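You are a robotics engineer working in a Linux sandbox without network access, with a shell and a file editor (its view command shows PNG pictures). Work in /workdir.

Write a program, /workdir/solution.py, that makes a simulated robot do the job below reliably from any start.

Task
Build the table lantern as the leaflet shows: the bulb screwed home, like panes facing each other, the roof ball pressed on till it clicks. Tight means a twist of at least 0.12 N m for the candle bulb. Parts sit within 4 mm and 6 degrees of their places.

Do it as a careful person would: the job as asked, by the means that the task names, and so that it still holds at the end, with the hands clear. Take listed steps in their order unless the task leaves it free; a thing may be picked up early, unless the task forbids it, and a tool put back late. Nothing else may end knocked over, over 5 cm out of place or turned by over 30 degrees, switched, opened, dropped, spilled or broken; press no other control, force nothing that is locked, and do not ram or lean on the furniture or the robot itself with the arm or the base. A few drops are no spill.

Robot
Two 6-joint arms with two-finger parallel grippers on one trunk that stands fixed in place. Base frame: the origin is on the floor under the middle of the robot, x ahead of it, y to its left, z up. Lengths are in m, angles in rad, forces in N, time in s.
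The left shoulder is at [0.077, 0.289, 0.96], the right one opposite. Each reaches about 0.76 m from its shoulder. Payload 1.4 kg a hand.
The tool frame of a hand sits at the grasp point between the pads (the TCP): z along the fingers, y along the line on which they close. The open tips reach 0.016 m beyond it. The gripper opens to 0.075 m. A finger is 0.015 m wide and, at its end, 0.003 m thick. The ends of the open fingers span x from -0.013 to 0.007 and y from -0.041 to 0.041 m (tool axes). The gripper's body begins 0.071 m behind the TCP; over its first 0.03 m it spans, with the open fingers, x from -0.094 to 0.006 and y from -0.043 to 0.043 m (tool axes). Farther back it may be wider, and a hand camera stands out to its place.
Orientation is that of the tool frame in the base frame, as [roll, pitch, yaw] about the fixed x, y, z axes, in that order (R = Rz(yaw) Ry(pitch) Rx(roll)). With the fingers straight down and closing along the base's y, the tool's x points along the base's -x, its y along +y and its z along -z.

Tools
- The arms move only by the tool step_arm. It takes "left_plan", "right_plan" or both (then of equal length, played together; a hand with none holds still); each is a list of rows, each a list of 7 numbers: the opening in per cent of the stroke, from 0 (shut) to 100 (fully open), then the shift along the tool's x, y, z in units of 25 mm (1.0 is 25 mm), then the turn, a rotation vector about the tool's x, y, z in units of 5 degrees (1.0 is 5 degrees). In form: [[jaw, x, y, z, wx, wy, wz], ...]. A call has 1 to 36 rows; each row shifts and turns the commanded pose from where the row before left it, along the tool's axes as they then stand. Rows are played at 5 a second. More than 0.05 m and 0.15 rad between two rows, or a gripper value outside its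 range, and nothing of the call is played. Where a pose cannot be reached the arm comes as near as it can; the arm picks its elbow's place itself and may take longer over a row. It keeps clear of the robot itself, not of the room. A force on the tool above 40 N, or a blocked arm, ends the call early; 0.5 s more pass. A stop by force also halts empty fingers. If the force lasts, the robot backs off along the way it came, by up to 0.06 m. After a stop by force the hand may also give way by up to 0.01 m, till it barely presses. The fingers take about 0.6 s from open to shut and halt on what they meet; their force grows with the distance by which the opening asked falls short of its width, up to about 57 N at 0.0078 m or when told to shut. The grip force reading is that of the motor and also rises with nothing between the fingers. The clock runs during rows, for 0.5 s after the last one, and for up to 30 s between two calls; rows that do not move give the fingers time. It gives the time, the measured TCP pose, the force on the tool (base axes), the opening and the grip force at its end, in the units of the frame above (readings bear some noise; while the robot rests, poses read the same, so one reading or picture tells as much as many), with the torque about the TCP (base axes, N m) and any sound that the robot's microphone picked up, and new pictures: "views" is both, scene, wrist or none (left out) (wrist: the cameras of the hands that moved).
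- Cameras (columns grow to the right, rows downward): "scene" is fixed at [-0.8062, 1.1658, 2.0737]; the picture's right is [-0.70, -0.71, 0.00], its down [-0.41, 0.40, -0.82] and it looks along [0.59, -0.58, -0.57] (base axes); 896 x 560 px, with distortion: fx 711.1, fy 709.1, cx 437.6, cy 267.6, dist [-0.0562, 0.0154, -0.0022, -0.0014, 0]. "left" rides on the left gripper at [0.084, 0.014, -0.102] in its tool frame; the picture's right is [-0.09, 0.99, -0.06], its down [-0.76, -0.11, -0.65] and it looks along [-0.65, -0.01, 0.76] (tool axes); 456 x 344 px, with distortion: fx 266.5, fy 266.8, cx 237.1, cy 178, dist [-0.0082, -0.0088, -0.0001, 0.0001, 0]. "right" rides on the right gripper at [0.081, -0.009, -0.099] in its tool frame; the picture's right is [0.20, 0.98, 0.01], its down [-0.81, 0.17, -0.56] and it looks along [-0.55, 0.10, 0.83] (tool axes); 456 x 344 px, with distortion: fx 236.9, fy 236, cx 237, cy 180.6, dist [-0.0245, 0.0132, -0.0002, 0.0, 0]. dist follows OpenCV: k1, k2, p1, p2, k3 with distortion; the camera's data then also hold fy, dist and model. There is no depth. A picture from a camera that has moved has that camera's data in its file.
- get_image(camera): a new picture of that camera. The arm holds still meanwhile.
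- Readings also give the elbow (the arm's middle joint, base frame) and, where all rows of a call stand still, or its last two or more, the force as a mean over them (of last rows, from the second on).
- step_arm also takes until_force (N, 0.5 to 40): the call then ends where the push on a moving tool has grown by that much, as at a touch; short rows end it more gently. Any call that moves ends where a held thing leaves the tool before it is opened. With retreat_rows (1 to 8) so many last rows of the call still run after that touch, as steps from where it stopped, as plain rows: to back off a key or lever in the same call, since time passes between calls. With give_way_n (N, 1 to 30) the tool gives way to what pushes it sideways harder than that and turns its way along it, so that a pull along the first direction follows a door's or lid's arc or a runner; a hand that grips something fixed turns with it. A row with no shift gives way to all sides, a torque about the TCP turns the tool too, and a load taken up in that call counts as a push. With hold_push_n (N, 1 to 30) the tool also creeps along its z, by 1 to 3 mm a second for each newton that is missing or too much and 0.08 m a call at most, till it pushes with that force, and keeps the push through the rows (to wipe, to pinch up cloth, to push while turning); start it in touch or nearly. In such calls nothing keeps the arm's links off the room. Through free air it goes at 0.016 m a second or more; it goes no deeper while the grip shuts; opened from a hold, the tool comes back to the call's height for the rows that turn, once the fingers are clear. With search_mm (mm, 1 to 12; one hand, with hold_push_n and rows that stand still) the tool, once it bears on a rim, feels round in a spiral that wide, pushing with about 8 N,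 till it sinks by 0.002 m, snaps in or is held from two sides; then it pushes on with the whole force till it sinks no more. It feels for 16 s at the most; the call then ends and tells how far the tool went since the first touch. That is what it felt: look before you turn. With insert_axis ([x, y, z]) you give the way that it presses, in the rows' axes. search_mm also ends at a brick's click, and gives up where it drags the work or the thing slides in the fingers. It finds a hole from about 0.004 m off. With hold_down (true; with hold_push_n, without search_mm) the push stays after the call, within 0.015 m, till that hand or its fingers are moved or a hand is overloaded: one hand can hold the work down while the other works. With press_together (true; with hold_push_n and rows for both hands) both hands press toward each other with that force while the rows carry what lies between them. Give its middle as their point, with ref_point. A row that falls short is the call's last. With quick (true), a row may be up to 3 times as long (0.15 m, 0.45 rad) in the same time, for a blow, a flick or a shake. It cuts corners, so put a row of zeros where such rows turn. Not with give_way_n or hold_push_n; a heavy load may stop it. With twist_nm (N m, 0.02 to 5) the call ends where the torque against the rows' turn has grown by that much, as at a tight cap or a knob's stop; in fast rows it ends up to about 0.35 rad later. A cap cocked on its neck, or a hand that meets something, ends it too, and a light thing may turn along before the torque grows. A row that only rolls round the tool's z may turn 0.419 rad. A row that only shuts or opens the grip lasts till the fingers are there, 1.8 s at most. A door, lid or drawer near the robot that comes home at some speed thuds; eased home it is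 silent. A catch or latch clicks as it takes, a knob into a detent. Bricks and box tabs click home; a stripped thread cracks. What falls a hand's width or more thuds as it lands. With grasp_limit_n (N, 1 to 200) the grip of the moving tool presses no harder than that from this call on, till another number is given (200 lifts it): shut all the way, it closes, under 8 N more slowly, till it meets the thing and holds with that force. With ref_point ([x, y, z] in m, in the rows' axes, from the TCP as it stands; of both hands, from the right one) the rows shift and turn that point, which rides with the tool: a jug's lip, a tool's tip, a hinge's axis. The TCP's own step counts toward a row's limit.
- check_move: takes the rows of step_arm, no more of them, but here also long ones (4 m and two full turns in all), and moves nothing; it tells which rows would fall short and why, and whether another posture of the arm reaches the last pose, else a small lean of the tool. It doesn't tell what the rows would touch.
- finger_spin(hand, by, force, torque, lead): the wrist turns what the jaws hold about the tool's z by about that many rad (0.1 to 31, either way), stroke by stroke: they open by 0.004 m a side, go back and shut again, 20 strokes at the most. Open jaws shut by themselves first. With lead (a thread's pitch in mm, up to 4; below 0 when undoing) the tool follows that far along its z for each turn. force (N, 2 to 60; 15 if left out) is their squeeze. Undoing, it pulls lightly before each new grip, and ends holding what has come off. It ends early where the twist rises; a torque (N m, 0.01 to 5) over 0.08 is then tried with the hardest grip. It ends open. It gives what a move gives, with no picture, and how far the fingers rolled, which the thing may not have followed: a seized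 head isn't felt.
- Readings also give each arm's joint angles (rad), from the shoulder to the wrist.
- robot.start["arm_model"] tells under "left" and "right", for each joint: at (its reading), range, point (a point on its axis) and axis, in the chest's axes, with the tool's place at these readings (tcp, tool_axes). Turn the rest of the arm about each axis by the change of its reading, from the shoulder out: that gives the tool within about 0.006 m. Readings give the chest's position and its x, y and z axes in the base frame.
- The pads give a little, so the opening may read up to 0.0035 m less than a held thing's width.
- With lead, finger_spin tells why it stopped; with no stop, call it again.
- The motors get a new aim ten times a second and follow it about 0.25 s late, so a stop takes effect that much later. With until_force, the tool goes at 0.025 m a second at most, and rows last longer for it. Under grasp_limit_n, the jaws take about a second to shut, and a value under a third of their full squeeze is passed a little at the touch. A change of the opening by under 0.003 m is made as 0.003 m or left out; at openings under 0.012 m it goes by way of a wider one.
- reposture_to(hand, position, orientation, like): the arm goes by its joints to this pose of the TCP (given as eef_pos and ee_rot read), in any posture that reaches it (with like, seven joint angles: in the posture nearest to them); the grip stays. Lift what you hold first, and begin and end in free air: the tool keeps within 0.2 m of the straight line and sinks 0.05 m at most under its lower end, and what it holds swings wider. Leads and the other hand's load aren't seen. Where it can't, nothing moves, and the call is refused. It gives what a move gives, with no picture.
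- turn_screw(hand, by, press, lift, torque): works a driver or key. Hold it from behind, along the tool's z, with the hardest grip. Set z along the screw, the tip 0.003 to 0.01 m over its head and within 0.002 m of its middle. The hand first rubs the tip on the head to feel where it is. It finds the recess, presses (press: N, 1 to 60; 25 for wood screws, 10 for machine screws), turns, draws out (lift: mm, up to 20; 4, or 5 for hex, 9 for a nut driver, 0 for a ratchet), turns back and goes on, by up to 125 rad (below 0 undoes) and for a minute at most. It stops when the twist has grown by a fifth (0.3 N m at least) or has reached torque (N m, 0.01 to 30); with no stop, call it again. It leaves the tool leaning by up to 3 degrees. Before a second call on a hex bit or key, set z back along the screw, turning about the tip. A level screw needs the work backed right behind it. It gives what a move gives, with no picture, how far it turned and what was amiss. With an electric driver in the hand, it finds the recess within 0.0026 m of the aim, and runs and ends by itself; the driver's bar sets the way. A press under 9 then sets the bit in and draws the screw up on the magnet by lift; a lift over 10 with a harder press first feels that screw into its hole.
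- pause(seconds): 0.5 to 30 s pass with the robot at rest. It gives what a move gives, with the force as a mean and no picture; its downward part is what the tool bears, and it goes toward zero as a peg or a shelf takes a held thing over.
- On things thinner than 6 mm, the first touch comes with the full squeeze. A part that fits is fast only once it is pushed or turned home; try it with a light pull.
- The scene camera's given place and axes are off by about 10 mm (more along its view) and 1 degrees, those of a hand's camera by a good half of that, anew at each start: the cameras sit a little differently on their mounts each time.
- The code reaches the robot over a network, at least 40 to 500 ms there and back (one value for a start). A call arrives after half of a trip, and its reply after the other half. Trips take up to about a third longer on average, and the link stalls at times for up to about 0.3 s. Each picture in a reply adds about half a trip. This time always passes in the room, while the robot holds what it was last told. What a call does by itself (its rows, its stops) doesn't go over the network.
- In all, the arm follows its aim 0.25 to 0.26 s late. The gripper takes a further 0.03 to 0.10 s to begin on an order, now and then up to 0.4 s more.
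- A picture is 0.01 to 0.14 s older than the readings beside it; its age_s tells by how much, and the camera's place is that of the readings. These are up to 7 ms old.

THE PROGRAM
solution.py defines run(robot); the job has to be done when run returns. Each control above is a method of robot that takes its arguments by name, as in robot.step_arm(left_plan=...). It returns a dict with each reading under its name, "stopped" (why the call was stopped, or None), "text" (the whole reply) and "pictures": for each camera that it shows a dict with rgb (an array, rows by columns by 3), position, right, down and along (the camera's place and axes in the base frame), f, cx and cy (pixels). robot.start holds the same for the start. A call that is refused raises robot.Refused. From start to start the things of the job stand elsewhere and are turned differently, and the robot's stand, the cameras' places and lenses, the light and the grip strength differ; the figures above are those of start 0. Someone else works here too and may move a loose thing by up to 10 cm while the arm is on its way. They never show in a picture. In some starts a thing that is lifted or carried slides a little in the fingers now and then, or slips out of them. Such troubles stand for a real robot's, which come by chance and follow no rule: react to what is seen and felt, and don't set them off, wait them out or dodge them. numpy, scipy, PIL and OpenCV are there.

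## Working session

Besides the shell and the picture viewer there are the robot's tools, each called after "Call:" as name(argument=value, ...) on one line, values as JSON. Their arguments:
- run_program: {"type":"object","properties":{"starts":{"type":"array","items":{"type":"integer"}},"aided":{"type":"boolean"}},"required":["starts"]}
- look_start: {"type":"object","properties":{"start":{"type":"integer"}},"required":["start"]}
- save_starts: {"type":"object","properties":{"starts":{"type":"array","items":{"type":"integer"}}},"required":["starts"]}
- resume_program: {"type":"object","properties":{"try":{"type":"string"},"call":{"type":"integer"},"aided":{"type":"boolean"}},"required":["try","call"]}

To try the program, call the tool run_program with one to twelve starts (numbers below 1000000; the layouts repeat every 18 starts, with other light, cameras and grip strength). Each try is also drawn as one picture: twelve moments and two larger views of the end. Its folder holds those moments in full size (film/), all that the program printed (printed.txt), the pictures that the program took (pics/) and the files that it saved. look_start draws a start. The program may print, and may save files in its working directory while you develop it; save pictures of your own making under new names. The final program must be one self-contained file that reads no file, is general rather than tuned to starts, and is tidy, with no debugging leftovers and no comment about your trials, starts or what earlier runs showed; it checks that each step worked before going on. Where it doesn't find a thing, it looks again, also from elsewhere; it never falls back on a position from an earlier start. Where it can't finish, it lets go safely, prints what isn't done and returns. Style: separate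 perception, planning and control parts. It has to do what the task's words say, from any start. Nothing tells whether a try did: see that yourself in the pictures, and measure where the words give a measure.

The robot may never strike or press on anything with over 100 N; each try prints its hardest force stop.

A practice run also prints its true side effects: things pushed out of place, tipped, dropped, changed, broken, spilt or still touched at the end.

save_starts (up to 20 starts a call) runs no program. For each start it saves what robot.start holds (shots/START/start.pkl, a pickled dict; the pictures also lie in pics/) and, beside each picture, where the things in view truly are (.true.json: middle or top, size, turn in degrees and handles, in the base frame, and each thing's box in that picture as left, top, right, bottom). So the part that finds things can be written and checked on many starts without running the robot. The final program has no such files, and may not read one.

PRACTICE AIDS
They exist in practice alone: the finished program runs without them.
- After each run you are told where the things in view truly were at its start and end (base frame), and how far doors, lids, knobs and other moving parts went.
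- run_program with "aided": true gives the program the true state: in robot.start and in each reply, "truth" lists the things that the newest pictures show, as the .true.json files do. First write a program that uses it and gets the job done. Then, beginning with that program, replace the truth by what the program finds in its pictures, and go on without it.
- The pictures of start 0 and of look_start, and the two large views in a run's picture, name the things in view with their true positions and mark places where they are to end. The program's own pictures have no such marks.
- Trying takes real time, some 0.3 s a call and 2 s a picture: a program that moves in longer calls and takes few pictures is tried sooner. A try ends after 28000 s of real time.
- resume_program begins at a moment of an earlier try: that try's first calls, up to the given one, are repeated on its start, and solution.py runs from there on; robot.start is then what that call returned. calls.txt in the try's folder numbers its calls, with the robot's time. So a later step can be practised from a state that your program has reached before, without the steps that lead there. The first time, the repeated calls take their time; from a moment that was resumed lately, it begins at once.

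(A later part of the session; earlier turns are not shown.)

Call:
run_program(starts=[19,21,25,27,28,29,30,31,32,33,34,35], aided=true)

```text
start 19: the program ran to its end; ended at 1665 s after 597 calls; force stops 1, the hardest at 45 N; side effects: none; picture: runs/029_start19/film.png
truly, at the start (base frame, m): lantern plinth middle [0.52, -0.116, 0.767], turned -148.0 degrees; grooved post middle [0.343, 0.103, 0.817], turned -97.0 degrees; grooved post middle [0.391, 0.097, 0.817], turned -7.0 degrees; grooved post middle [0.44, 0.091, 0.817], turned 173.0 degrees; grooved post middle [0.488, 0.084, 0.817], turned -97.0 degrees; lantern pane middle [0.369, -0.279, 0.801], turned -97.0 degrees; lantern pane middle [0.412, -0.284, 0.801], turned -97.0 degrees; lantern pane middle [0.454, -0.289, 0.801], turned -97.0 degrees; lantern pane middle [0.497, -0.295, 0.801], turned -97.0 degrees; top frame middle [0.297, -0.044, 0.743], turned -98.0 degrees; copper roof middle [0.279, -0.253, 0.768], turned -103.0 degrees; candle bulb middle [0.279, 0.111, 0.789], turned 83.0 degrees; roof ball middle [0.428, 0.198, 0.746], turned 178.0 degrees; white spares box right lid wing middle [0.563, 0.623, 0.738], turned to 0.0 degrees (shut 90.0, open 0.0); bulb packet middle [0.654, 0.402, 0.755], turned 16.0 degrees; black neck sleeve middle [0.396, -0.49, 0.743], turned -100.0 degrees
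truly, at the end (base frame, m): lantern plinth middle [0.319, -0.049, 0.767], turned 179.0 degrees; grooved post middle [0.372, -0.102, 0.825], turned -91.0 degrees; grooved post middle [0.267, 0.005, 0.825], turned 89.0 degrees; grooved post middle [0.266, -0.101, 0.825], turned 179.0 degrees; lantern pane middle [0.267, -0.048, 0.828], turned -91.0 degrees; lantern pane middle [0.319, -0.101, 0.828], turned 179.0 degrees; top frame middle [0.32, -0.049, 0.895], turned -91.0 degrees; copper roof middle [0.321, -0.05, 0.926], turned -91.0 degrees; roof ball middle [0.321, -0.05, 0.963], turned 106.0 degrees; black neck sleeve middle [0.396, -0.49, 0.743], turned -100.0 degrees; glazed ball middle [0.42, -0.554, 0.758], turned -121.0 degrees; brass foot cup middle [0.33, -0.611, 0.743], turned -59.0 degrees; brass-footed lampholder middle [0.421, -0.653, 0.757], turned 42.0 degrees; linen shade middle [0.63, -0.529, 0.781], turned -64.0 degrees; bulb packet middle [0.654, 0.402, 0.755], turned 16.0 degrees; maple barrel middle [0.323, -0.732, 0.75], turned -85.0 degrees
truly, parts that move: white spares box right lid wing turns from 90 (shut) to 0 (open) degrees: 0 at the start, 0 to 0 on the way, 0 at the end
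post 1: something has been moved where the post is to go
The lantern is built.

start 21: the program ran to its end; ended at 1445 s after 591 calls; force stops 0; side effects: none; picture: runs/029_start21/film.png
truly, at the start (base frame, m): lantern plinth middle [0.54, -0.011, 0.77], turned 98.0 degrees; grooved post middle [0.355, 0.121, 0.823], turned -90.0 degrees; grooved post middle [0.406, 0.121, 0.823], turned 0.0 degrees; grooved post middle [0.458, 0.121, 0.823], turned 180.0 degrees; grooved post middle [0.509, 0.12, 0.823], turned -90.0 degrees; lantern pane middle [0.418, -0.254, 0.806], turned -90.0 degrees; lantern pane middle [0.515, -0.255, 0.806], turned -90.0 degrees; lantern pane middle [0.47, -0.255, 0.806], turned -90.0 degrees; lantern pane middle [0.554, -0.255, 0.806], turned -90.0 degrees; top frame middle [0.328, -0.032, 0.745], turned -93.0 degrees; copper roof middle [0.315, -0.223, 0.771], turned -87.0 degrees; candle bulb middle [0.287, 0.122, 0.794], turned 90.0 degrees; roof ball middle [0.396, 0.2, 0.749], turned 112.0 degrees; black neck sleeve middle [0.43, -0.385, 0.745], turned -50.0 degrees; bulb packet middle [0.575, 0.517, 0.755], turned 29.0 degrees; white spares box right lid wing middle [0.514, 0.664, 0.74], turned to 0.0 degrees (shut 90.0, open 0.0)
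truly, at the end (base frame, m): lantern plinth middle [0.33, -0.025, 0.77], turned 90.0 degrees; grooved post middle [0.275, 0.031, 0.832], turned 90.0 degrees; grooved post middle [0.274, -0.081, 0.832], turned -180.0 degrees; lantern pane middle [0.329, -0.081, 0.835], turned 180.0 degrees; top frame middle [0.33, -0.025, 0.905], turned 89.0 degrees; copper roof middle [0.329, -0.024, 0.938], turned -91.0 degrees; roof ball middle [0.329, -0.024, 0.978], turned 179.0 degrees; glazed ball middle [0.445, -0.468, 0.761], turned -97.0 degrees; black neck sleeve middle [0.43, -0.385, 0.745], turned -50.0 degrees; brass foot cup middle [0.489, -0.602, 0.744], turned -53.0 degrees; brass-footed lampholder middle [0.575, -0.531, 0.759], turned 82.0 degrees
truly, parts that move: white spares box right lid wing turns from 90 (shut) to 0 (open) degrees: 0 at the start, 0 to 0 on the way, 0 at the end
The lantern is built.

start 25: the program ran to its end; ended at 1773 s after 631 calls; force stops 0; side effects: none; picture: runs/029_start25/film.png
truly, at the start (base frame, m): lantern plinth middle [0.501, 0.028, 0.777], turned -73.0 degrees; grooved post middle [0.344, 0.148, 0.826], turned -87.0 degrees; grooved post middle [0.392, 0.15, 0.826], turned 3.0 degrees; grooved post middle [0.439, 0.153, 0.826], turned -177.0 degrees; grooved post middle [0.486, 0.155, 0.826], turned -87.0 degrees; lantern pane middle [0.43, -0.223, 0.81], turned -87.0 degrees; lantern pane middle [0.555, -0.217, 0.81], turned 93.0 degrees; lantern pane middle [0.478, -0.221, 0.81], turned -87.0 degrees; lantern pane middle [0.519, -0.219, 0.81], turned 93.0 degrees; top frame middle [0.313, 0.017, 0.754], turned -87.0 degrees; copper roof middle [0.324, -0.209, 0.778], turned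 176.0 degrees; candle bulb middle [0.282, 0.145, 0.799], turned 93.0 degrees; roof ball middle [0.557, -0.136, 0.757], turned -12.0 degrees; black neck sleeve middle [0.489, -0.331, 0.755], turned -122.0 degrees; glazed ball middle [0.447, -0.493, 0.769], turned -88.0 degrees
truly, at the end (base frame, m): lantern plinth middle [0.342, -0.028, 0.777], turned -89.0 degrees; grooved post middle [0.394, -0.079, 0.834], turned -89.0 degrees; grooved post middle [0.289, 0.023, 0.834], turned 91.0 degrees; grooved post middle [0.291, -0.081, 0.834], turned -179.0 degrees; lantern pane middle [0.342, -0.079, 0.837], turned -179.0 degrees; top frame middle [0.341, -0.029, 0.902], turned -179.0 degrees; copper roof middle [0.341, -0.029, 0.932], turned -179.0 degrees; roof ball middle [0.341, -0.029, 0.969], turned 161.0 degrees; glazed ball middle [0.447, -0.493, 0.769], turned -88.0 degrees; black neck sleeve middle [0.489, -0.331, 0.755], turned -122.0 degrees; brass foot cup middle [0.459, -0.575, 0.753], turned -70.0 degrees; bulb packet middle [0.542, 0.546, 0.765], turned 5.0 degrees; brass-footed lampholder middle [0.584, -0.611, 0.768], turned 88.0 degrees; linen shade middle [0.688, -0.47, 0.795], turned -107.0 degrees; white spares box right lid wing middle [0.47, 0.698, 0.749], turned to 0.0 degrees (shut 90.0, open 0.0); maple barrel middle [0.511, -0.691, 0.762], turned -117.0 degrees
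truly, parts that move: white spares box right lid wing turns from 90 (shut) to 0 (open) degrees: 0 at the start, 0 to 0 on the way, 0 at the end; white spares box lid flap turns from 90 (shut) to 0 (open) degrees: 0 at the start, 0 to 0 on the way, 0 at the end
amber pane 2: the pane does not sit where it should
The lantern is built.

start 27: the program ran to its end; ended at 2503 s after 923 calls; force stops 0; side effects: none; picture: runs/029_start27/film.png
truly, at the start (base frame, m): lantern plinth middle [0.577, -0.008, 0.767], turned -122.0 degrees; grooved post middle [0.548, 0.227, 0.819], turned -137.0 degrees; grooved post middle [0.583, 0.19, 0.819], turned -47.0 degrees; grooved post middle [0.618, 0.153, 0.819], turned 133.0 degrees; grooved post middle [0.653, 0.116, 0.819], turned -137.0 degrees; lantern pane middle [0.322, -0.079, 0.802], turned -137.0 degrees; lantern pane middle [0.383, -0.144, 0.802], turned -137.0 degrees; lantern pane middle [0.352, -0.111, 0.802], turned -137.0 degrees; lantern pane middle [0.414, -0.176, 0.802], turned -137.0 degrees; top frame middle [0.46, 0.161, 0.742], turned -132.0 degrees; copper roof middle [0.249, -0.008, 0.768], turned -143.0 degrees; candle bulb middle [0.502, 0.276, 0.79], turned 43.0 degrees; roof ball middle [0.49, -0.154, 0.745], turned -129.0 degrees; black neck sleeve middle [0.254, -0.283, 0.742], turned -145.0 degrees; glazed ball middle [0.202, -0.32, 0.758], turned -161.0 degrees; linen shade middle [0.349, -0.425, 0.78], turned 176.0 degrees
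truly, at the end (base frame, m): lantern plinth middle [0.398, 0.092, 0.767], turned -172.0 degrees; grooved post middle [0.445, 0.155, 0.827], turned 8.0 degrees; grooved post middle [0.335, 0.139, 0.827], turned 98.0 degrees; grooved post middle [0.46, 0.045, 0.827], turned -82.0 degrees; lantern pane middle [0.39, 0.146, 0.831], turned 8.0 degrees; lantern pane middle [0.453, 0.1, 0.831], turned -82.0 degrees; top frame middle [0.398, 0.092, 0.9], turned 98.0 degrees; copper roof middle [0.397, 0.093, 0.932], turned 98.0 degrees; roof ball middle [0.252, 0.024, 0.745], turned -164.0 degrees; linen shade middle [0.349, -0.425, 0.78], turned 176.0 degrees; brass-footed lampholder middle [0.199, -0.409, 0.755], turned -9.0 degrees; glazed ball middle [0.202, -0.32, 0.758], turned -161.0 degrees; black neck sleeve middle [0.254, -0.283, 0.742], turned -145.0 degrees; maple barrel middle [0.095, -0.444, 0.75], turned -147.0 degrees; brass foot cup middle [0.094, -0.314, 0.741], turned -105.0 degrees; leaflet middle [0.327, -0.724, 0.868], turned -137.0 degrees
setting the plinth within reach: the plinth does not sit where it should
pressing the roof ball on: the ball does not sit where it should
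pressing the roof ball on: the jaws shut to 5.2 mm on the ball
pressing the roof ball on: the jaws shut to 5.2 mm on the ball
pressing the roof ball on: the jaws shut to 5.2 mm on the ball
pressing the roof ball on: the ball does not go in
pressing the roof ball on: the ball does not go in
pressing the roof ball on: the ball does not go in
Not done: pressing the roof ball on

start 28: the program ran to its end; ended at 1716 s after 660 calls; force stops 0; side effects: none; picture: runs/029_start28/film.png
truly, at the start (base frame, m): lantern plinth middle [0.566, -0.036, 0.759], turned -17.0 degrees; grooved post middle [0.561, 0.203, 0.806], turned -136.0 degrees; grooved post middle [0.593, 0.17, 0.806], turned -46.0 degrees; grooved post middle [0.626, 0.137, 0.806], turned 134.0 degrees; grooved post middle [0.658, 0.104, 0.806], turned -136.0 degrees; lantern pane middle [0.402, -0.17, 0.791], turned 44.0 degrees; lantern pane middle [0.373, -0.141, 0.791], turned -136.0 degrees; lantern pane middle [0.426, -0.195, 0.791], turned 44.0 degrees; lantern pane middle [0.341, -0.108, 0.791], turned -136.0 degrees; top frame middle [0.468, 0.127, 0.736], turned -40.0 degrees; copper roof middle [0.254, -0.03, 0.76], turned -137.0 degrees; candle bulb middle [0.518, 0.247, 0.78], turned 44.0 degrees; roof ball middle [0.49, -0.354, 0.74], turned -105.0 degrees; black neck sleeve middle [0.321, -0.273, 0.737], turned -170.0 degrees; linen shade middle [0.348, -0.394, 0.776], turned -176.0 degrees; glazed ball middle [0.168, -0.292, 0.751], turned -83.0 degrees
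truly, at the end (base frame, m): lantern plinth middle [0.409, 0.066, 0.759], turned -83.0 degrees; grooved post middle [0.452, 0.122, 0.814], turned 7.0 degrees; grooved post middle [0.352, 0.11, 0.814], turned 97.0 degrees; grooved post middle [0.465, 0.023, 0.814], turned -83.0 degrees; lantern pane middle [0.402, 0.116, 0.817], turned 7.0 degrees; lantern pane middle [0.459, 0.072, 0.817], turned 97.0 degrees; top frame middle [0.408, 0.067, 0.88], turned 7.0 degrees; copper roof middle [0.408, 0.066, 0.91], turned -172.0 degrees; roof ball middle [0.408, 0.066, 0.946], turned 133.0 degrees; linen shade middle [0.348, -0.394, 0.776], turned -176.0 degrees; brass-footed lampholder middle [0.233, -0.422, 0.753], turned 45.0 degrees; black neck sleeve middle [0.321, -0.273, 0.737], turned -170.0 degrees; glazed ball middle [0.168, -0.292, 0.751], turned -83.0 degrees; brass foot cup middle [0.142, -0.402, 0.737], turned -105.0 degrees; leaflet middle [0.349, -0.715, 0.863], turned -131.0 degrees; round lamp foot middle [0.137, -0.567, 0.832], turned -146.0 degrees
green pane 1: the pane does not sit where it should
The lantern is built.

start 29: the program ran to its end; ended at 1807 s after 695 calls; force stops 0; side effects: none; picture: runs/029_start29/film.png
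truly, at the start (base frame, m): lantern plinth middle [0.581, -0.163, 0.777], turned 148.0 degrees; grooved post middle [0.451, 0.058, 0.823], turned -101.0 degrees; grooved post middle [0.496, 0.049, 0.823], turned -11.0 degrees; grooved post middle [0.541, 0.04, 0.823], turned 169.0 degrees; grooved post middle [0.585, 0.032, 0.823], turned -101.0 degrees; lantern pane middle [0.493, -0.332, 0.808], turned 79.0 degrees; lantern pane middle [0.532, -0.34, 0.808], turned -101.0 degrees; lantern pane middle [0.449, -0.324, 0.808], turned 79.0 degrees; lantern pane middle [0.566, -0.346, 0.808], turned -101.0 degrees; top frame middle [0.405, -0.094, 0.755], turned 171.0 degrees; copper roof middle [0.354, -0.304, 0.778], turned -102.0 degrees; candle bulb middle [0.393, 0.069, 0.798], turned 79.0 degrees; roof ball middle [0.391, 0.14, 0.758], turned -101.0 degrees; glazed ball middle [0.4, -0.542, 0.769], turned -56.0 degrees; brass foot cup middle [0.381, -0.705, 0.754], turned -120.0 degrees; black neck sleeve middle [0.491, -0.473, 0.755], turned -139.0 degrees
truly, at the end (base frame, m): lantern plinth middle [0.398, -0.085, 0.777], turned 172.0 degrees; grooved post middle [0.454, -0.043, 0.831], turned -8.0 degrees; grooved post middle [0.356, -0.029, 0.831], turned 81.0 degrees; grooved post middle [0.342, -0.127, 0.831], turned 172.0 degrees; lantern pane middle [0.349, -0.078, 0.834], turned 82.0 degrees; lantern pane middle [0.406, -0.036, 0.834], turned -8.0 degrees; top frame middle [0.398, -0.085, 0.896], turned -8.0 degrees; copper roof middle [0.398, -0.086, 0.925], turned -99.0 degrees; roof ball middle [0.398, -0.086, 0.96], turned 152.0 degrees; glazed ball middle [0.4, -0.542, 0.769], turned -56.0 degrees; black neck sleeve middle [0.491, -0.473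, 0.755], turned -139.0 degrees; brass-footed lampholder middle [0.487, -0.665, 0.77], turned 101.0 degrees; linen shade middle [0.598, -0.586, 0.794], turned -135.0 degrees; brass foot cup middle [0.381, -0.705, 0.754], turned -120.0 degrees
post 4: the post does not go in
The lantern is built.

start 30: the program ran to its end; ended at 2451 s after 852 calls; force stops 0; side effects: none; picture: runs/029_start30/film.png
truly, at the start (base frame, m): lantern plinth middle [0.536, -0.225, 0.762], turned 126.0 degrees; grooved post middle [0.583, 0.059, 0.81], turned -149.0 degrees; grooved post middle [0.607, 0.018, 0.81], turned -59.0 degrees; grooved post middle [0.632, -0.023, 0.81], turned 121.0 degrees; grooved post middle [0.656, -0.064, 0.81], turned -149.0 degrees; lantern pane middle [0.32, -0.233, 0.795], turned 31.0 degrees; lantern pane middle [0.36, -0.3, 0.795], turned 31.0 degrees; lantern pane middle [0.296, -0.192, 0.795], turned 31.0 degrees; lantern pane middle [0.342, -0.269, 0.795], turned 31.0 degrees; top frame middle [0.398, -0.041, 0.738], turned -36.0 degrees; copper roof middle [0.222, -0.104, 0.763], turned -149.0 degrees; candle bulb middle [0.551, 0.112, 0.784], turned 31.0 degrees; roof ball middle [0.439, -0.31, 0.742], turned -84.0 degrees; black neck sleeve middle [0.219, -0.336, 0.739], turned -122.0 degrees; glazed ball middle [0.12, -0.382, 0.754], turned -152.0 degrees; linen shade middle [0.194, -0.515, 0.779], turned -131.0 degrees
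truly, at the end (base frame, m): lantern plinth middle [0.503, -0.094, 0.806], turned 64.0 degrees; grooved post middle [0.509, -0.172, 0.755], turned -134.0 degrees; grooved post middle [0.584, -0.096, 0.752], turned 143.0 degrees; grooved post middle [0.595, -0.104, 0.854], turned 50.0 degrees; grooved post middle [0.582, -0.232, 0.854], turned -6.0 degrees; lantern pane middle [0.576, -0.234, 0.802], turned 170.0 degrees; lantern pane middle [0.597, -0.107, 0.802], turned 163.0 degrees; lantern pane middle [0.625, -0.196, 0.851], turned 50.0 degrees; lantern pane middle [0.55, -0.139, 0.753], turned 46.0 degrees; top frame middle [0.54, -0.195, 0.738], turned -47.0 degrees; copper roof middle [0.222, -0.104, 0.763], turned -149.0 degrees; candle bulb middle [0.542, -0.134, 0.806], turned 44.0 degrees; roof ball middle [0.44, -0.311, 0.742], turned -79.0 degrees; linen shade middle [0.194, -0.515, 0.779], turned -131.0 degrees; black neck sleeve middle [0.219, -0.336, 0.739], turned -122.0 degrees; glazed ball middle [0.12, -0.382, 0.754], turned -152.0 degrees
the top frame: the jaws shut to 0.0 mm on the frame
the top frame: the frame was not found
the top frame: the frame was not found
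the top frame: the plinth was not found
the top frame: the plinth was not found
the top frame: the plinth was not found
the top frame: the plinth was not found
Not done: the top frame, the roof, pressing the roof ball on

start 31: the program ran to its end; ended at 1471 s after 594 calls; force stops 0; side effects: none; picture: runs/029_start31/film.png
truly, at the start (base frame, m): lantern plinth middle [0.498, -0.049, 0.773], turned -102.0 degrees; grooved post middle [0.357, 0.095, 0.825], turned -99.0 degrees; grooved post middle [0.408, 0.087, 0.825], turned -9.0 degrees; grooved post middle [0.458, 0.079, 0.825], turned 171.0 degrees; grooved post middle [0.508, 0.07, 0.825], turned -99.0 degrees; lantern pane middle [0.364, -0.286, 0.808], turned -99.0 degrees; lantern pane middle [0.458, -0.301, 0.808], turned -99.0 degrees; lantern pane middle [0.414, -0.294, 0.808], turned -99.0 degrees; lantern pane middle [0.496, -0.307, 0.808], turned -99.0 degrees; top frame middle [0.311, -0.076, 0.748], turned -102.0 degrees; copper roof middle [0.278, -0.247, 0.774], turned -109.0 degrees; candle bulb middle [0.292, 0.105, 0.797], turned 81.0 degrees; roof ball middle [0.52, -0.206, 0.752], turned -38.0 degrees; black neck sleeve middle [0.459, -0.445, 0.749], turned -110.0 degrees; glazed ball middle [0.35, -0.55, 0.765], turned -118.0 degrees; white spares box right lid wing middle [0.597, 0.607, 0.743], turned to 0.0 degrees (shut 90.0, open 0.0)
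truly, at the end (base frame, m): lantern plinth middle [0.325, -0.048, 0.773], turned -97.0 degrees; grooved post middle [0.373, -0.109, 0.834], turned -97.0 degrees; grooved post middle [0.386, 0.001, 0.834], turned -7.0 degrees; grooved post middle [0.277, 0.014, 0.834], turned 83.0 degrees; lantern pane middle [0.332, 0.008, 0.837], turned 173.0 degrees; lantern pane middle [0.38, -0.054, 0.837], turned -97.0 degrees; top frame middle [0.325, -0.048, 0.906], turned -97.0 degrees; copper roof middle [0.325, -0.047, 0.939], turned -97.0 degrees; roof ball middle [0.325, -0.047, 0.978], turned -153.0 degrees; glazed ball middle [0.35, -0.55, 0.765], turned -118.0 degrees; black neck sleeve middle [0.459, -0.445, 0.749], turned -110.0 degrees; brass-footed lampholder middle [0.447, -0.594, 0.762], turned 104.0 degrees; linen shade middle [0.569, -0.555, 0.789], turned -147.0 degrees; brass foot cup middle [0.363, -0.659, 0.747], turned -145.0 degrees; maple barrel middle [0.316, -0.722, 0.755], turned -136.0 degrees
truly, parts that move: white spares box right lid wing turns from 90 (shut) to 0 (open) degrees: 0 at the start, 0 to 0 on the way, 0 at the end
The lantern is built.

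start 32: the program ran to its end; ended at 2206 s after 850 calls; force stops 1, the hardest at 40 N; side effects: none; picture: runs/029_start32/film.png
truly, at the start (base frame, m): lantern plinth middle [0.504, 0.065, 0.773], turned -158.0 degrees; grooved post middle [0.34, 0.168, 0.821], turned -88.0 degrees; grooved post middle [0.387, 0.17, 0.821], turned 2.0 degrees; grooved post middle [0.434, 0.172, 0.821], turned -178.0 degrees; grooved post middle [0.481, 0.174, 0.821], turned -88.0 degrees; lantern pane middle [0.553, -0.199, 0.805], turned 92.0 degrees; lantern pane middle [0.511, -0.2, 0.805], turned -88.0 degrees; lantern pane middle [0.47, -0.202, 0.805], turned -88.0 degrees; lantern pane middle [0.424, -0.204, 0.805], turned 92.0 degrees; top frame middle [0.319, 0.049, 0.75], turned -87.0 degrees; copper roof middle [0.331, -0.2, 0.774], turned -75.0 degrees; candle bulb middle [0.278, 0.165, 0.794], turned 92.0 degrees; roof ball middle [0.576, -0.093, 0.753], turned -43.0 degrees; glazed ball middle [0.435, -0.417, 0.764], turned -74.0 degrees; black neck sleeve middle [0.518, -0.359, 0.75], turned -38.0 degrees; brass-footed lampholder middle [0.549, -0.498, 0.765], turned 57.0 degrees
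truly, at the end (base frame, m): grooved post middle [0.265, 0.069, 0.828], turned 98.0 degrees; top frame middle [0.323, 0.026, 0.896], turned 98.0 degrees; copper roof middle [0.323, 0.025, 0.926], turned -172.0 degrees; roof ball middle [0.358, -0.21, 0.753], turned -119.0 degrees; glazed ball middle [0.435, -0.417, 0.764], turned -74.0 degrees; black neck sleeve middle [0.518, -0.359, 0.75], turned -38.0 degrees; brass-footed lampholder middle [0.549, -0.498, 0.765], turned 57.0 degrees; brass foot cup middle [0.537, -0.569, 0.75], turned -50.0 degrees; maple barrel middle [0.512, -0.64, 0.756], turned -117.0 degrees; linen shade middle [0.654, -0.454, 0.788], turned -145.0 degrees
truly, parts that move: white spares box right lid wing turns from 90 (shut) to 0 (open) degrees: 0 at the start, 0 to 0 on the way, 0 at the end
amber pane 2: the pane does not go all the way down
green pane 1: the pane does not go in
pressing the roof ball on: the ball does not go in
pressing the roof ball on: the ball does not go in
pressing the roof ball on: the ball does not go in
pressing the roof ball on: the ball does not go in
pressing the roof ball on: the ball does not go in
pressing the roof ball on: the ball does not sit where it should
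pressing the roof ball on: the ball is no longer where it was
Not done: pressing the roof ball on

start 33: the program ran to its end; ended at 1921 s after 715 calls; force stops 0; side effects: none; picture: runs/029_start33/film.png
truly, at the start (base frame, m): lantern plinth middle [0.51, -0.034, 0.772], turned 160.0 degrees; grooved post middle [0.325, 0.136, 0.825], turned -88.0 degrees; grooved post middle [0.376, 0.138, 0.825], turned 2.0 degrees; grooved post middle [0.428, 0.14, 0.825], turned -178.0 degrees; grooved post middle [0.479, 0.142, 0.825], turned -88.0 degrees; lantern pane middle [0.406, -0.236, 0.808], turned -88.0 degrees; lantern pane middle [0.502, -0.232, 0.808], turned -88.0 degrees; lantern pane middle [0.457, -0.234, 0.808], turned -88.0 degrees; lantern pane middle [0.541, -0.23, 0.808], turned -88.0 degrees; top frame middle [0.302, 0.001, 0.747], turned -175.0 degrees; copper roof middle [0.299, -0.202, 0.773], turned 24.0 degrees; candle bulb middle [0.257, 0.133, 0.796], turned 92.0 degrees; roof ball middle [0.615, -0.183, 0.751], turned -37.0 degrees; glazed ball middle [0.419, -0.48, 0.762], turned -39.0 degrees; black neck sleeve middle [0.505, -0.424, 0.748], turned -128.0 degrees; linen shade middle [0.67, -0.395, 0.788], turned -64.0 degrees
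truly, at the end (base frame, m): lantern plinth middle [0.299, -0.017, 0.772], turned -91.0 degrees; grooved post middle [0.353, -0.075, 0.834], turned -90.0 degrees; grooved post middle [0.244, 0.04, 0.834], turned 89.0 degrees; grooved post middle [0.241, -0.072, 0.834], turned 180.0 degrees; lantern pane middle [0.297, -0.073, 0.837], turned 179.0 degrees; lantern pane middle [0.243, -0.015, 0.837], turned -91.0 degrees; top frame middle [0.299, -0.017, 0.907], turned -1.0 degrees; copper roof middle [0.299, -0.016, 0.94], turned -1.0 degrees; roof ball middle [0.299, -0.016, 0.98], turned -148.0 degrees; glazed ball middle [0.419, -0.48, 0.762], turned -39.0 degrees; black neck sleeve middle [0.505, -0.424, 0.748], turned -128.0 degrees; brass foot cup middle [0.458, -0.559, 0.746], turned -63.0 degrees; bulb packet middle [0.534, 0.531, 0.758], turned -28.0 degrees; brass-footed lampholder middle [0.569, -0.514, 0.76], turned 75.0 degrees; maple barrel middle [0.519, -0.629, 0.754], turned -35.0 degrees; linen shade middle [0.67, -0.395, 0.788], turned -64.0 degrees
truly, parts that move: white spares box right lid wing turns from 90 (shut) to 0 (open) degrees: 0 at the start, 0 to 0 on the way, 0 at the end; white spares box lid flap turns from 90 (shut) to 0 (open) degrees: 0 at the start, 0 to 0 on the way, 0 at the end
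setting the plinth within reach: the right arm was stopped on its way: stopped in row 6 (right hand): the held thing left the tool; the commanded pose is now the measured one
setting the plinth within reach: the plinth slipped out of the fingers
screwing the bulb home: the right arm cannot get to its goal
screwing the bulb home: the right arm cannot get to its goal
screwing the bulb home: the right arm cannot get to its goal
screwing the bulb home: the right arm cannot get to its goal
screwing the bulb home: the right arm cannot get to its goal
the roof: the right arm was stopped on its way: stopped in row 18 (right hand): the held thing left the tool; the commanded pose is now the measured one
the roof: the roof slipped out of the fingers
the roof: the roof does not sit where it should
pressing the roof ball on: the ball does not sit where it should
The lantern is built.

start 34: the program ran to its end; ended at 1695 s after 608 calls; force stops 0; side effects: none; picture: runs/029_start34/film.png
truly, at the start (base frame, m): lantern plinth middle [0.488, -0.131, 0.77], turned -26.0 degrees; grooved post middle [0.356, 0.065, 0.816], turned -98.0 degrees; grooved post middle [0.4, 0.059, 0.816], turned -8.0 degrees; grooved post middle [0.444, 0.053, 0.816], turned 172.0 degrees; grooved post middle [0.488, 0.047, 0.816], turned -98.0 degrees; lantern pane middle [0.458, -0.327, 0.801], turned -98.0 degrees; lantern pane middle [0.419, -0.322, 0.801], turned -98.0 degrees; lantern pane middle [0.496, -0.332, 0.801], turned -98.0 degrees; lantern pane middle [0.381, -0.316, 0.801], turned -98.0 degrees; top frame middle [0.301, -0.082, 0.748], turned -110.0 degrees; copper roof middle [0.278, -0.246, 0.771], turned -102.0 degrees; roof ball middle [0.465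, -0.013, 0.751], turned -123.0 degrees; black neck sleeve middle [0.369, -0.437, 0.749], turned -88.0 degrees; brass foot cup middle [0.346, -0.607, 0.749], turned -85.0 degrees; glazed ball middle [0.432, -0.546, 0.765], turned -59.0 degrees; maple barrel middle [0.333, -0.751, 0.756], turned -104.0 degrees
truly, at the end (base frame, m): lantern plinth middle [0.313, -0.054, 0.77], turned -5.0 degrees; grooved post middle [0.365, -0.01, 0.823], turned -5.0 degrees; grooved post middle [0.261, -0.098, 0.823], turned 175.0 degrees; lantern pane middle [0.265, -0.05, 0.826], turned -95.0 degrees; lantern pane middle [0.318, -0.006, 0.826], turned 175.0 degrees; top frame middle [0.314, -0.054, 0.886], turned -5.0 degrees; copper roof middle [0.315, -0.053, 0.915], turned -95.0 degrees; roof ball middle [0.315, -0.053, 0.949], turned -79.0 degrees; black neck sleeve middle [0.369, -0.437, 0.749], turned -88.0 degrees; glazed ball middle [0.432, -0.546, 0.765], turned -59.0 degrees; brass foot cup middle [0.346, -0.607, 0.749], turned -85.0 degrees; brass-footed lampholder middle [0.44, -0.672, 0.763], turned 61.0 degrees; linen shade middle [0.616, -0.56, 0.787], turned -121.0 degrees; white spares box right lid wing middle [0.576, 0.584, 0.744], turned to 0.0 degrees (shut 90.0, open 0.0); bulb packet middle [0.675, 0.394, 0.761], turned 37.0 degrees
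truly, parts that move: white spares box right lid wing turns from 90 (shut) to 0 (open) degrees: 0 at the start, 0 to 0 on the way, 0 at the end; white spares box lid flap turns from 90 (shut) to 0 (open) degrees: 0 at the start, 0 to 0 on the way, 0 at the end
The lantern is built.

start 35: the program ran to its end; ended at 1194 s after 441 calls; force stops 0; side effects: ln pane0 is still touched; picture: runs/029_start35/film.png
truly, at the start (base frame, m): lantern plinth middle [0.58, 0.072, 0.763], turned 149.0 degrees; grooved post middle [0.553, 0.278, 0.814], turned -126.0 degrees; grooved post middle [0.593, 0.249, 0.814], turned -36.0 degrees; grooved post middle [0.633, 0.22, 0.814], turned 144.0 degrees; grooved post middle [0.673, 0.191, 0.814], turned -126.0 degrees; lantern pane middle [0.427, -0.094, 0.797], turned 54.0 degrees; lantern pane middle [0.387, -0.065, 0.797], turned 54.0 degrees; lantern pane middle [0.493, -0.141, 0.797], turned 54.0 degrees; lantern pane middle [0.463, -0.119, 0.797], turned 54.0 degrees; top frame middle [0.454, 0.191, 0.739], turned -128.0 degrees; copper roof middle [0.332, 0.026, 0.764], turned -146.0 degrees; candle bulb middle [0.5, 0.317, 0.786], turned 54.0 degrees; roof ball middle [0.456, -0.216, 0.742], turned -37.0 degrees; brass-footed lampholder middle [0.299, -0.389, 0.751], turned 71.0 degrees; brass foot cup middle [0.223, -0.358, 0.738], turned -110.0 degrees; linen shade middle [0.445, -0.446, 0.778], turned -104.0 degrees
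truly, at the end (base frame, m): lantern plinth middle [0.435, 0.165, 0.763], turned 152.0 degrees; grooved post middle [0.457, 0.092, 0.822], turned -118.0 degrees; grooved post middle [0.413, 0.238, 0.822], turned 62.0 degrees; grooved post middle [0.362, 0.143, 0.822], turned 152.0 degrees; grooved post middle [0.508, 0.187, 0.822], turned -28.0 degrees; lantern pane middle [0.428, -0.095, 0.797], turned 54.0 degrees; lantern pane middle [0.409, 0.117, 0.825], turned 152.0 degrees; lantern pane middle [0.493, -0.141, 0.797], turned 54.0 degrees; lantern pane middle [0.463, -0.119, 0.797], turned 54.0 degrees; top frame middle [0.592, 0.073, 0.739], turned -120.0 degrees; copper roof middle [0.332, 0.026, 0.764], turned -146.0 degrees; candle bulb middle [0.435, 0.165, 0.821], turned 138.0 degrees; roof ball middle [0.456, -0.216, 0.742], turned -37.0 degrees; black neck sleeve middle [0.349, -0.222, 0.739], turned 179.0 degrees; glazed ball middle [0.332, -0.289, 0.754], turned -148.0 degrees; linen shade middle [0.445, -0.446, 0.778], turned -104.0 degrees
setting the plinth within reach: the frame is no longer where it was
amber pane 2: the left arm is at the end of its reach
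amber pane 2: there is no free way for the left arm
amber pane 2: there is no free way for the left arm
amber pane 2: there is no free way for the left arm
amber pane 2: there is no free way for the left arm
amber pane 2: there is no free way for the left arm
amber pane 2: there is no free way for the left arm
clearing the hands: there is no free way for the left arm
clearing the hands: there is no free way for the left arm
clearing the hands: there is no free way for the left arm
clearing the hands: there is no free way for the left arm
clearing the hands: there is no free way for the left arm
clearing the hands: there is no free way for the left arm
clearing the hands: there is no free way for the left arm
Not done: amber pane 2, green pane 1, green pane 2, the top frame, the roof, pressing the roof ball on
```

```bash
cd /workdir && wc -l src/* && ls dev runs | head -100
```

```text
   192 src/00_geometry.py
   244 src/10_shapes.py
   438 src/20_perception.py
   356 src/25_search.py
   539 src/30_planning.py
   149 src/40_control.py
   382 src/45_handling.py
   169 src/50_job.py
  2469 total
dev:
a.png
b.png
base0.py
build.py
clut.py
dry.py
e1.py
e10.py
e2.py
e3.py
e4.py
e5.py
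e6.py
e7.py
e8.py
e9.py
ed.py
err.pkl
err.py
err2.py
fail_plan.pkl
fail_route.pkl
fing.py
fit1.py
fit2.py
fr.py
fr2.py
grooves.npy
hooks.py
hooks_old.py
job0.py
k.py
kin0.py
kp.py
l.sh
lay.py
lay18.png
lib.py
log.sh
m0.png
m1.png
mock.py
mont.py
mv.py
o1.txt
o2.txt
plot.py
prof.py
s1.py
show.py
spy.py
sum.py
summ.py
sv.py
t1.py
t10.py
t11.py
t12.py
t13.py
t14.py
t15.py
t16.py
t2.py
t3.py
t4.py
t5.py
t6.py
t7.py
t8.py
t9.py
u1.py
u2.py
vis0.py
worlds
zoom.py

runs:
002_start7
003_start3
004_start10
004_start3
005_start15
006_start0
007_start0
008_start0
009_start0
010_start0
011_start0
012_start0
013_start0
014_start0
015_start0
016_start0
017_start0
018_start0
019_start0
020_start0
021_start0
022_start0
```

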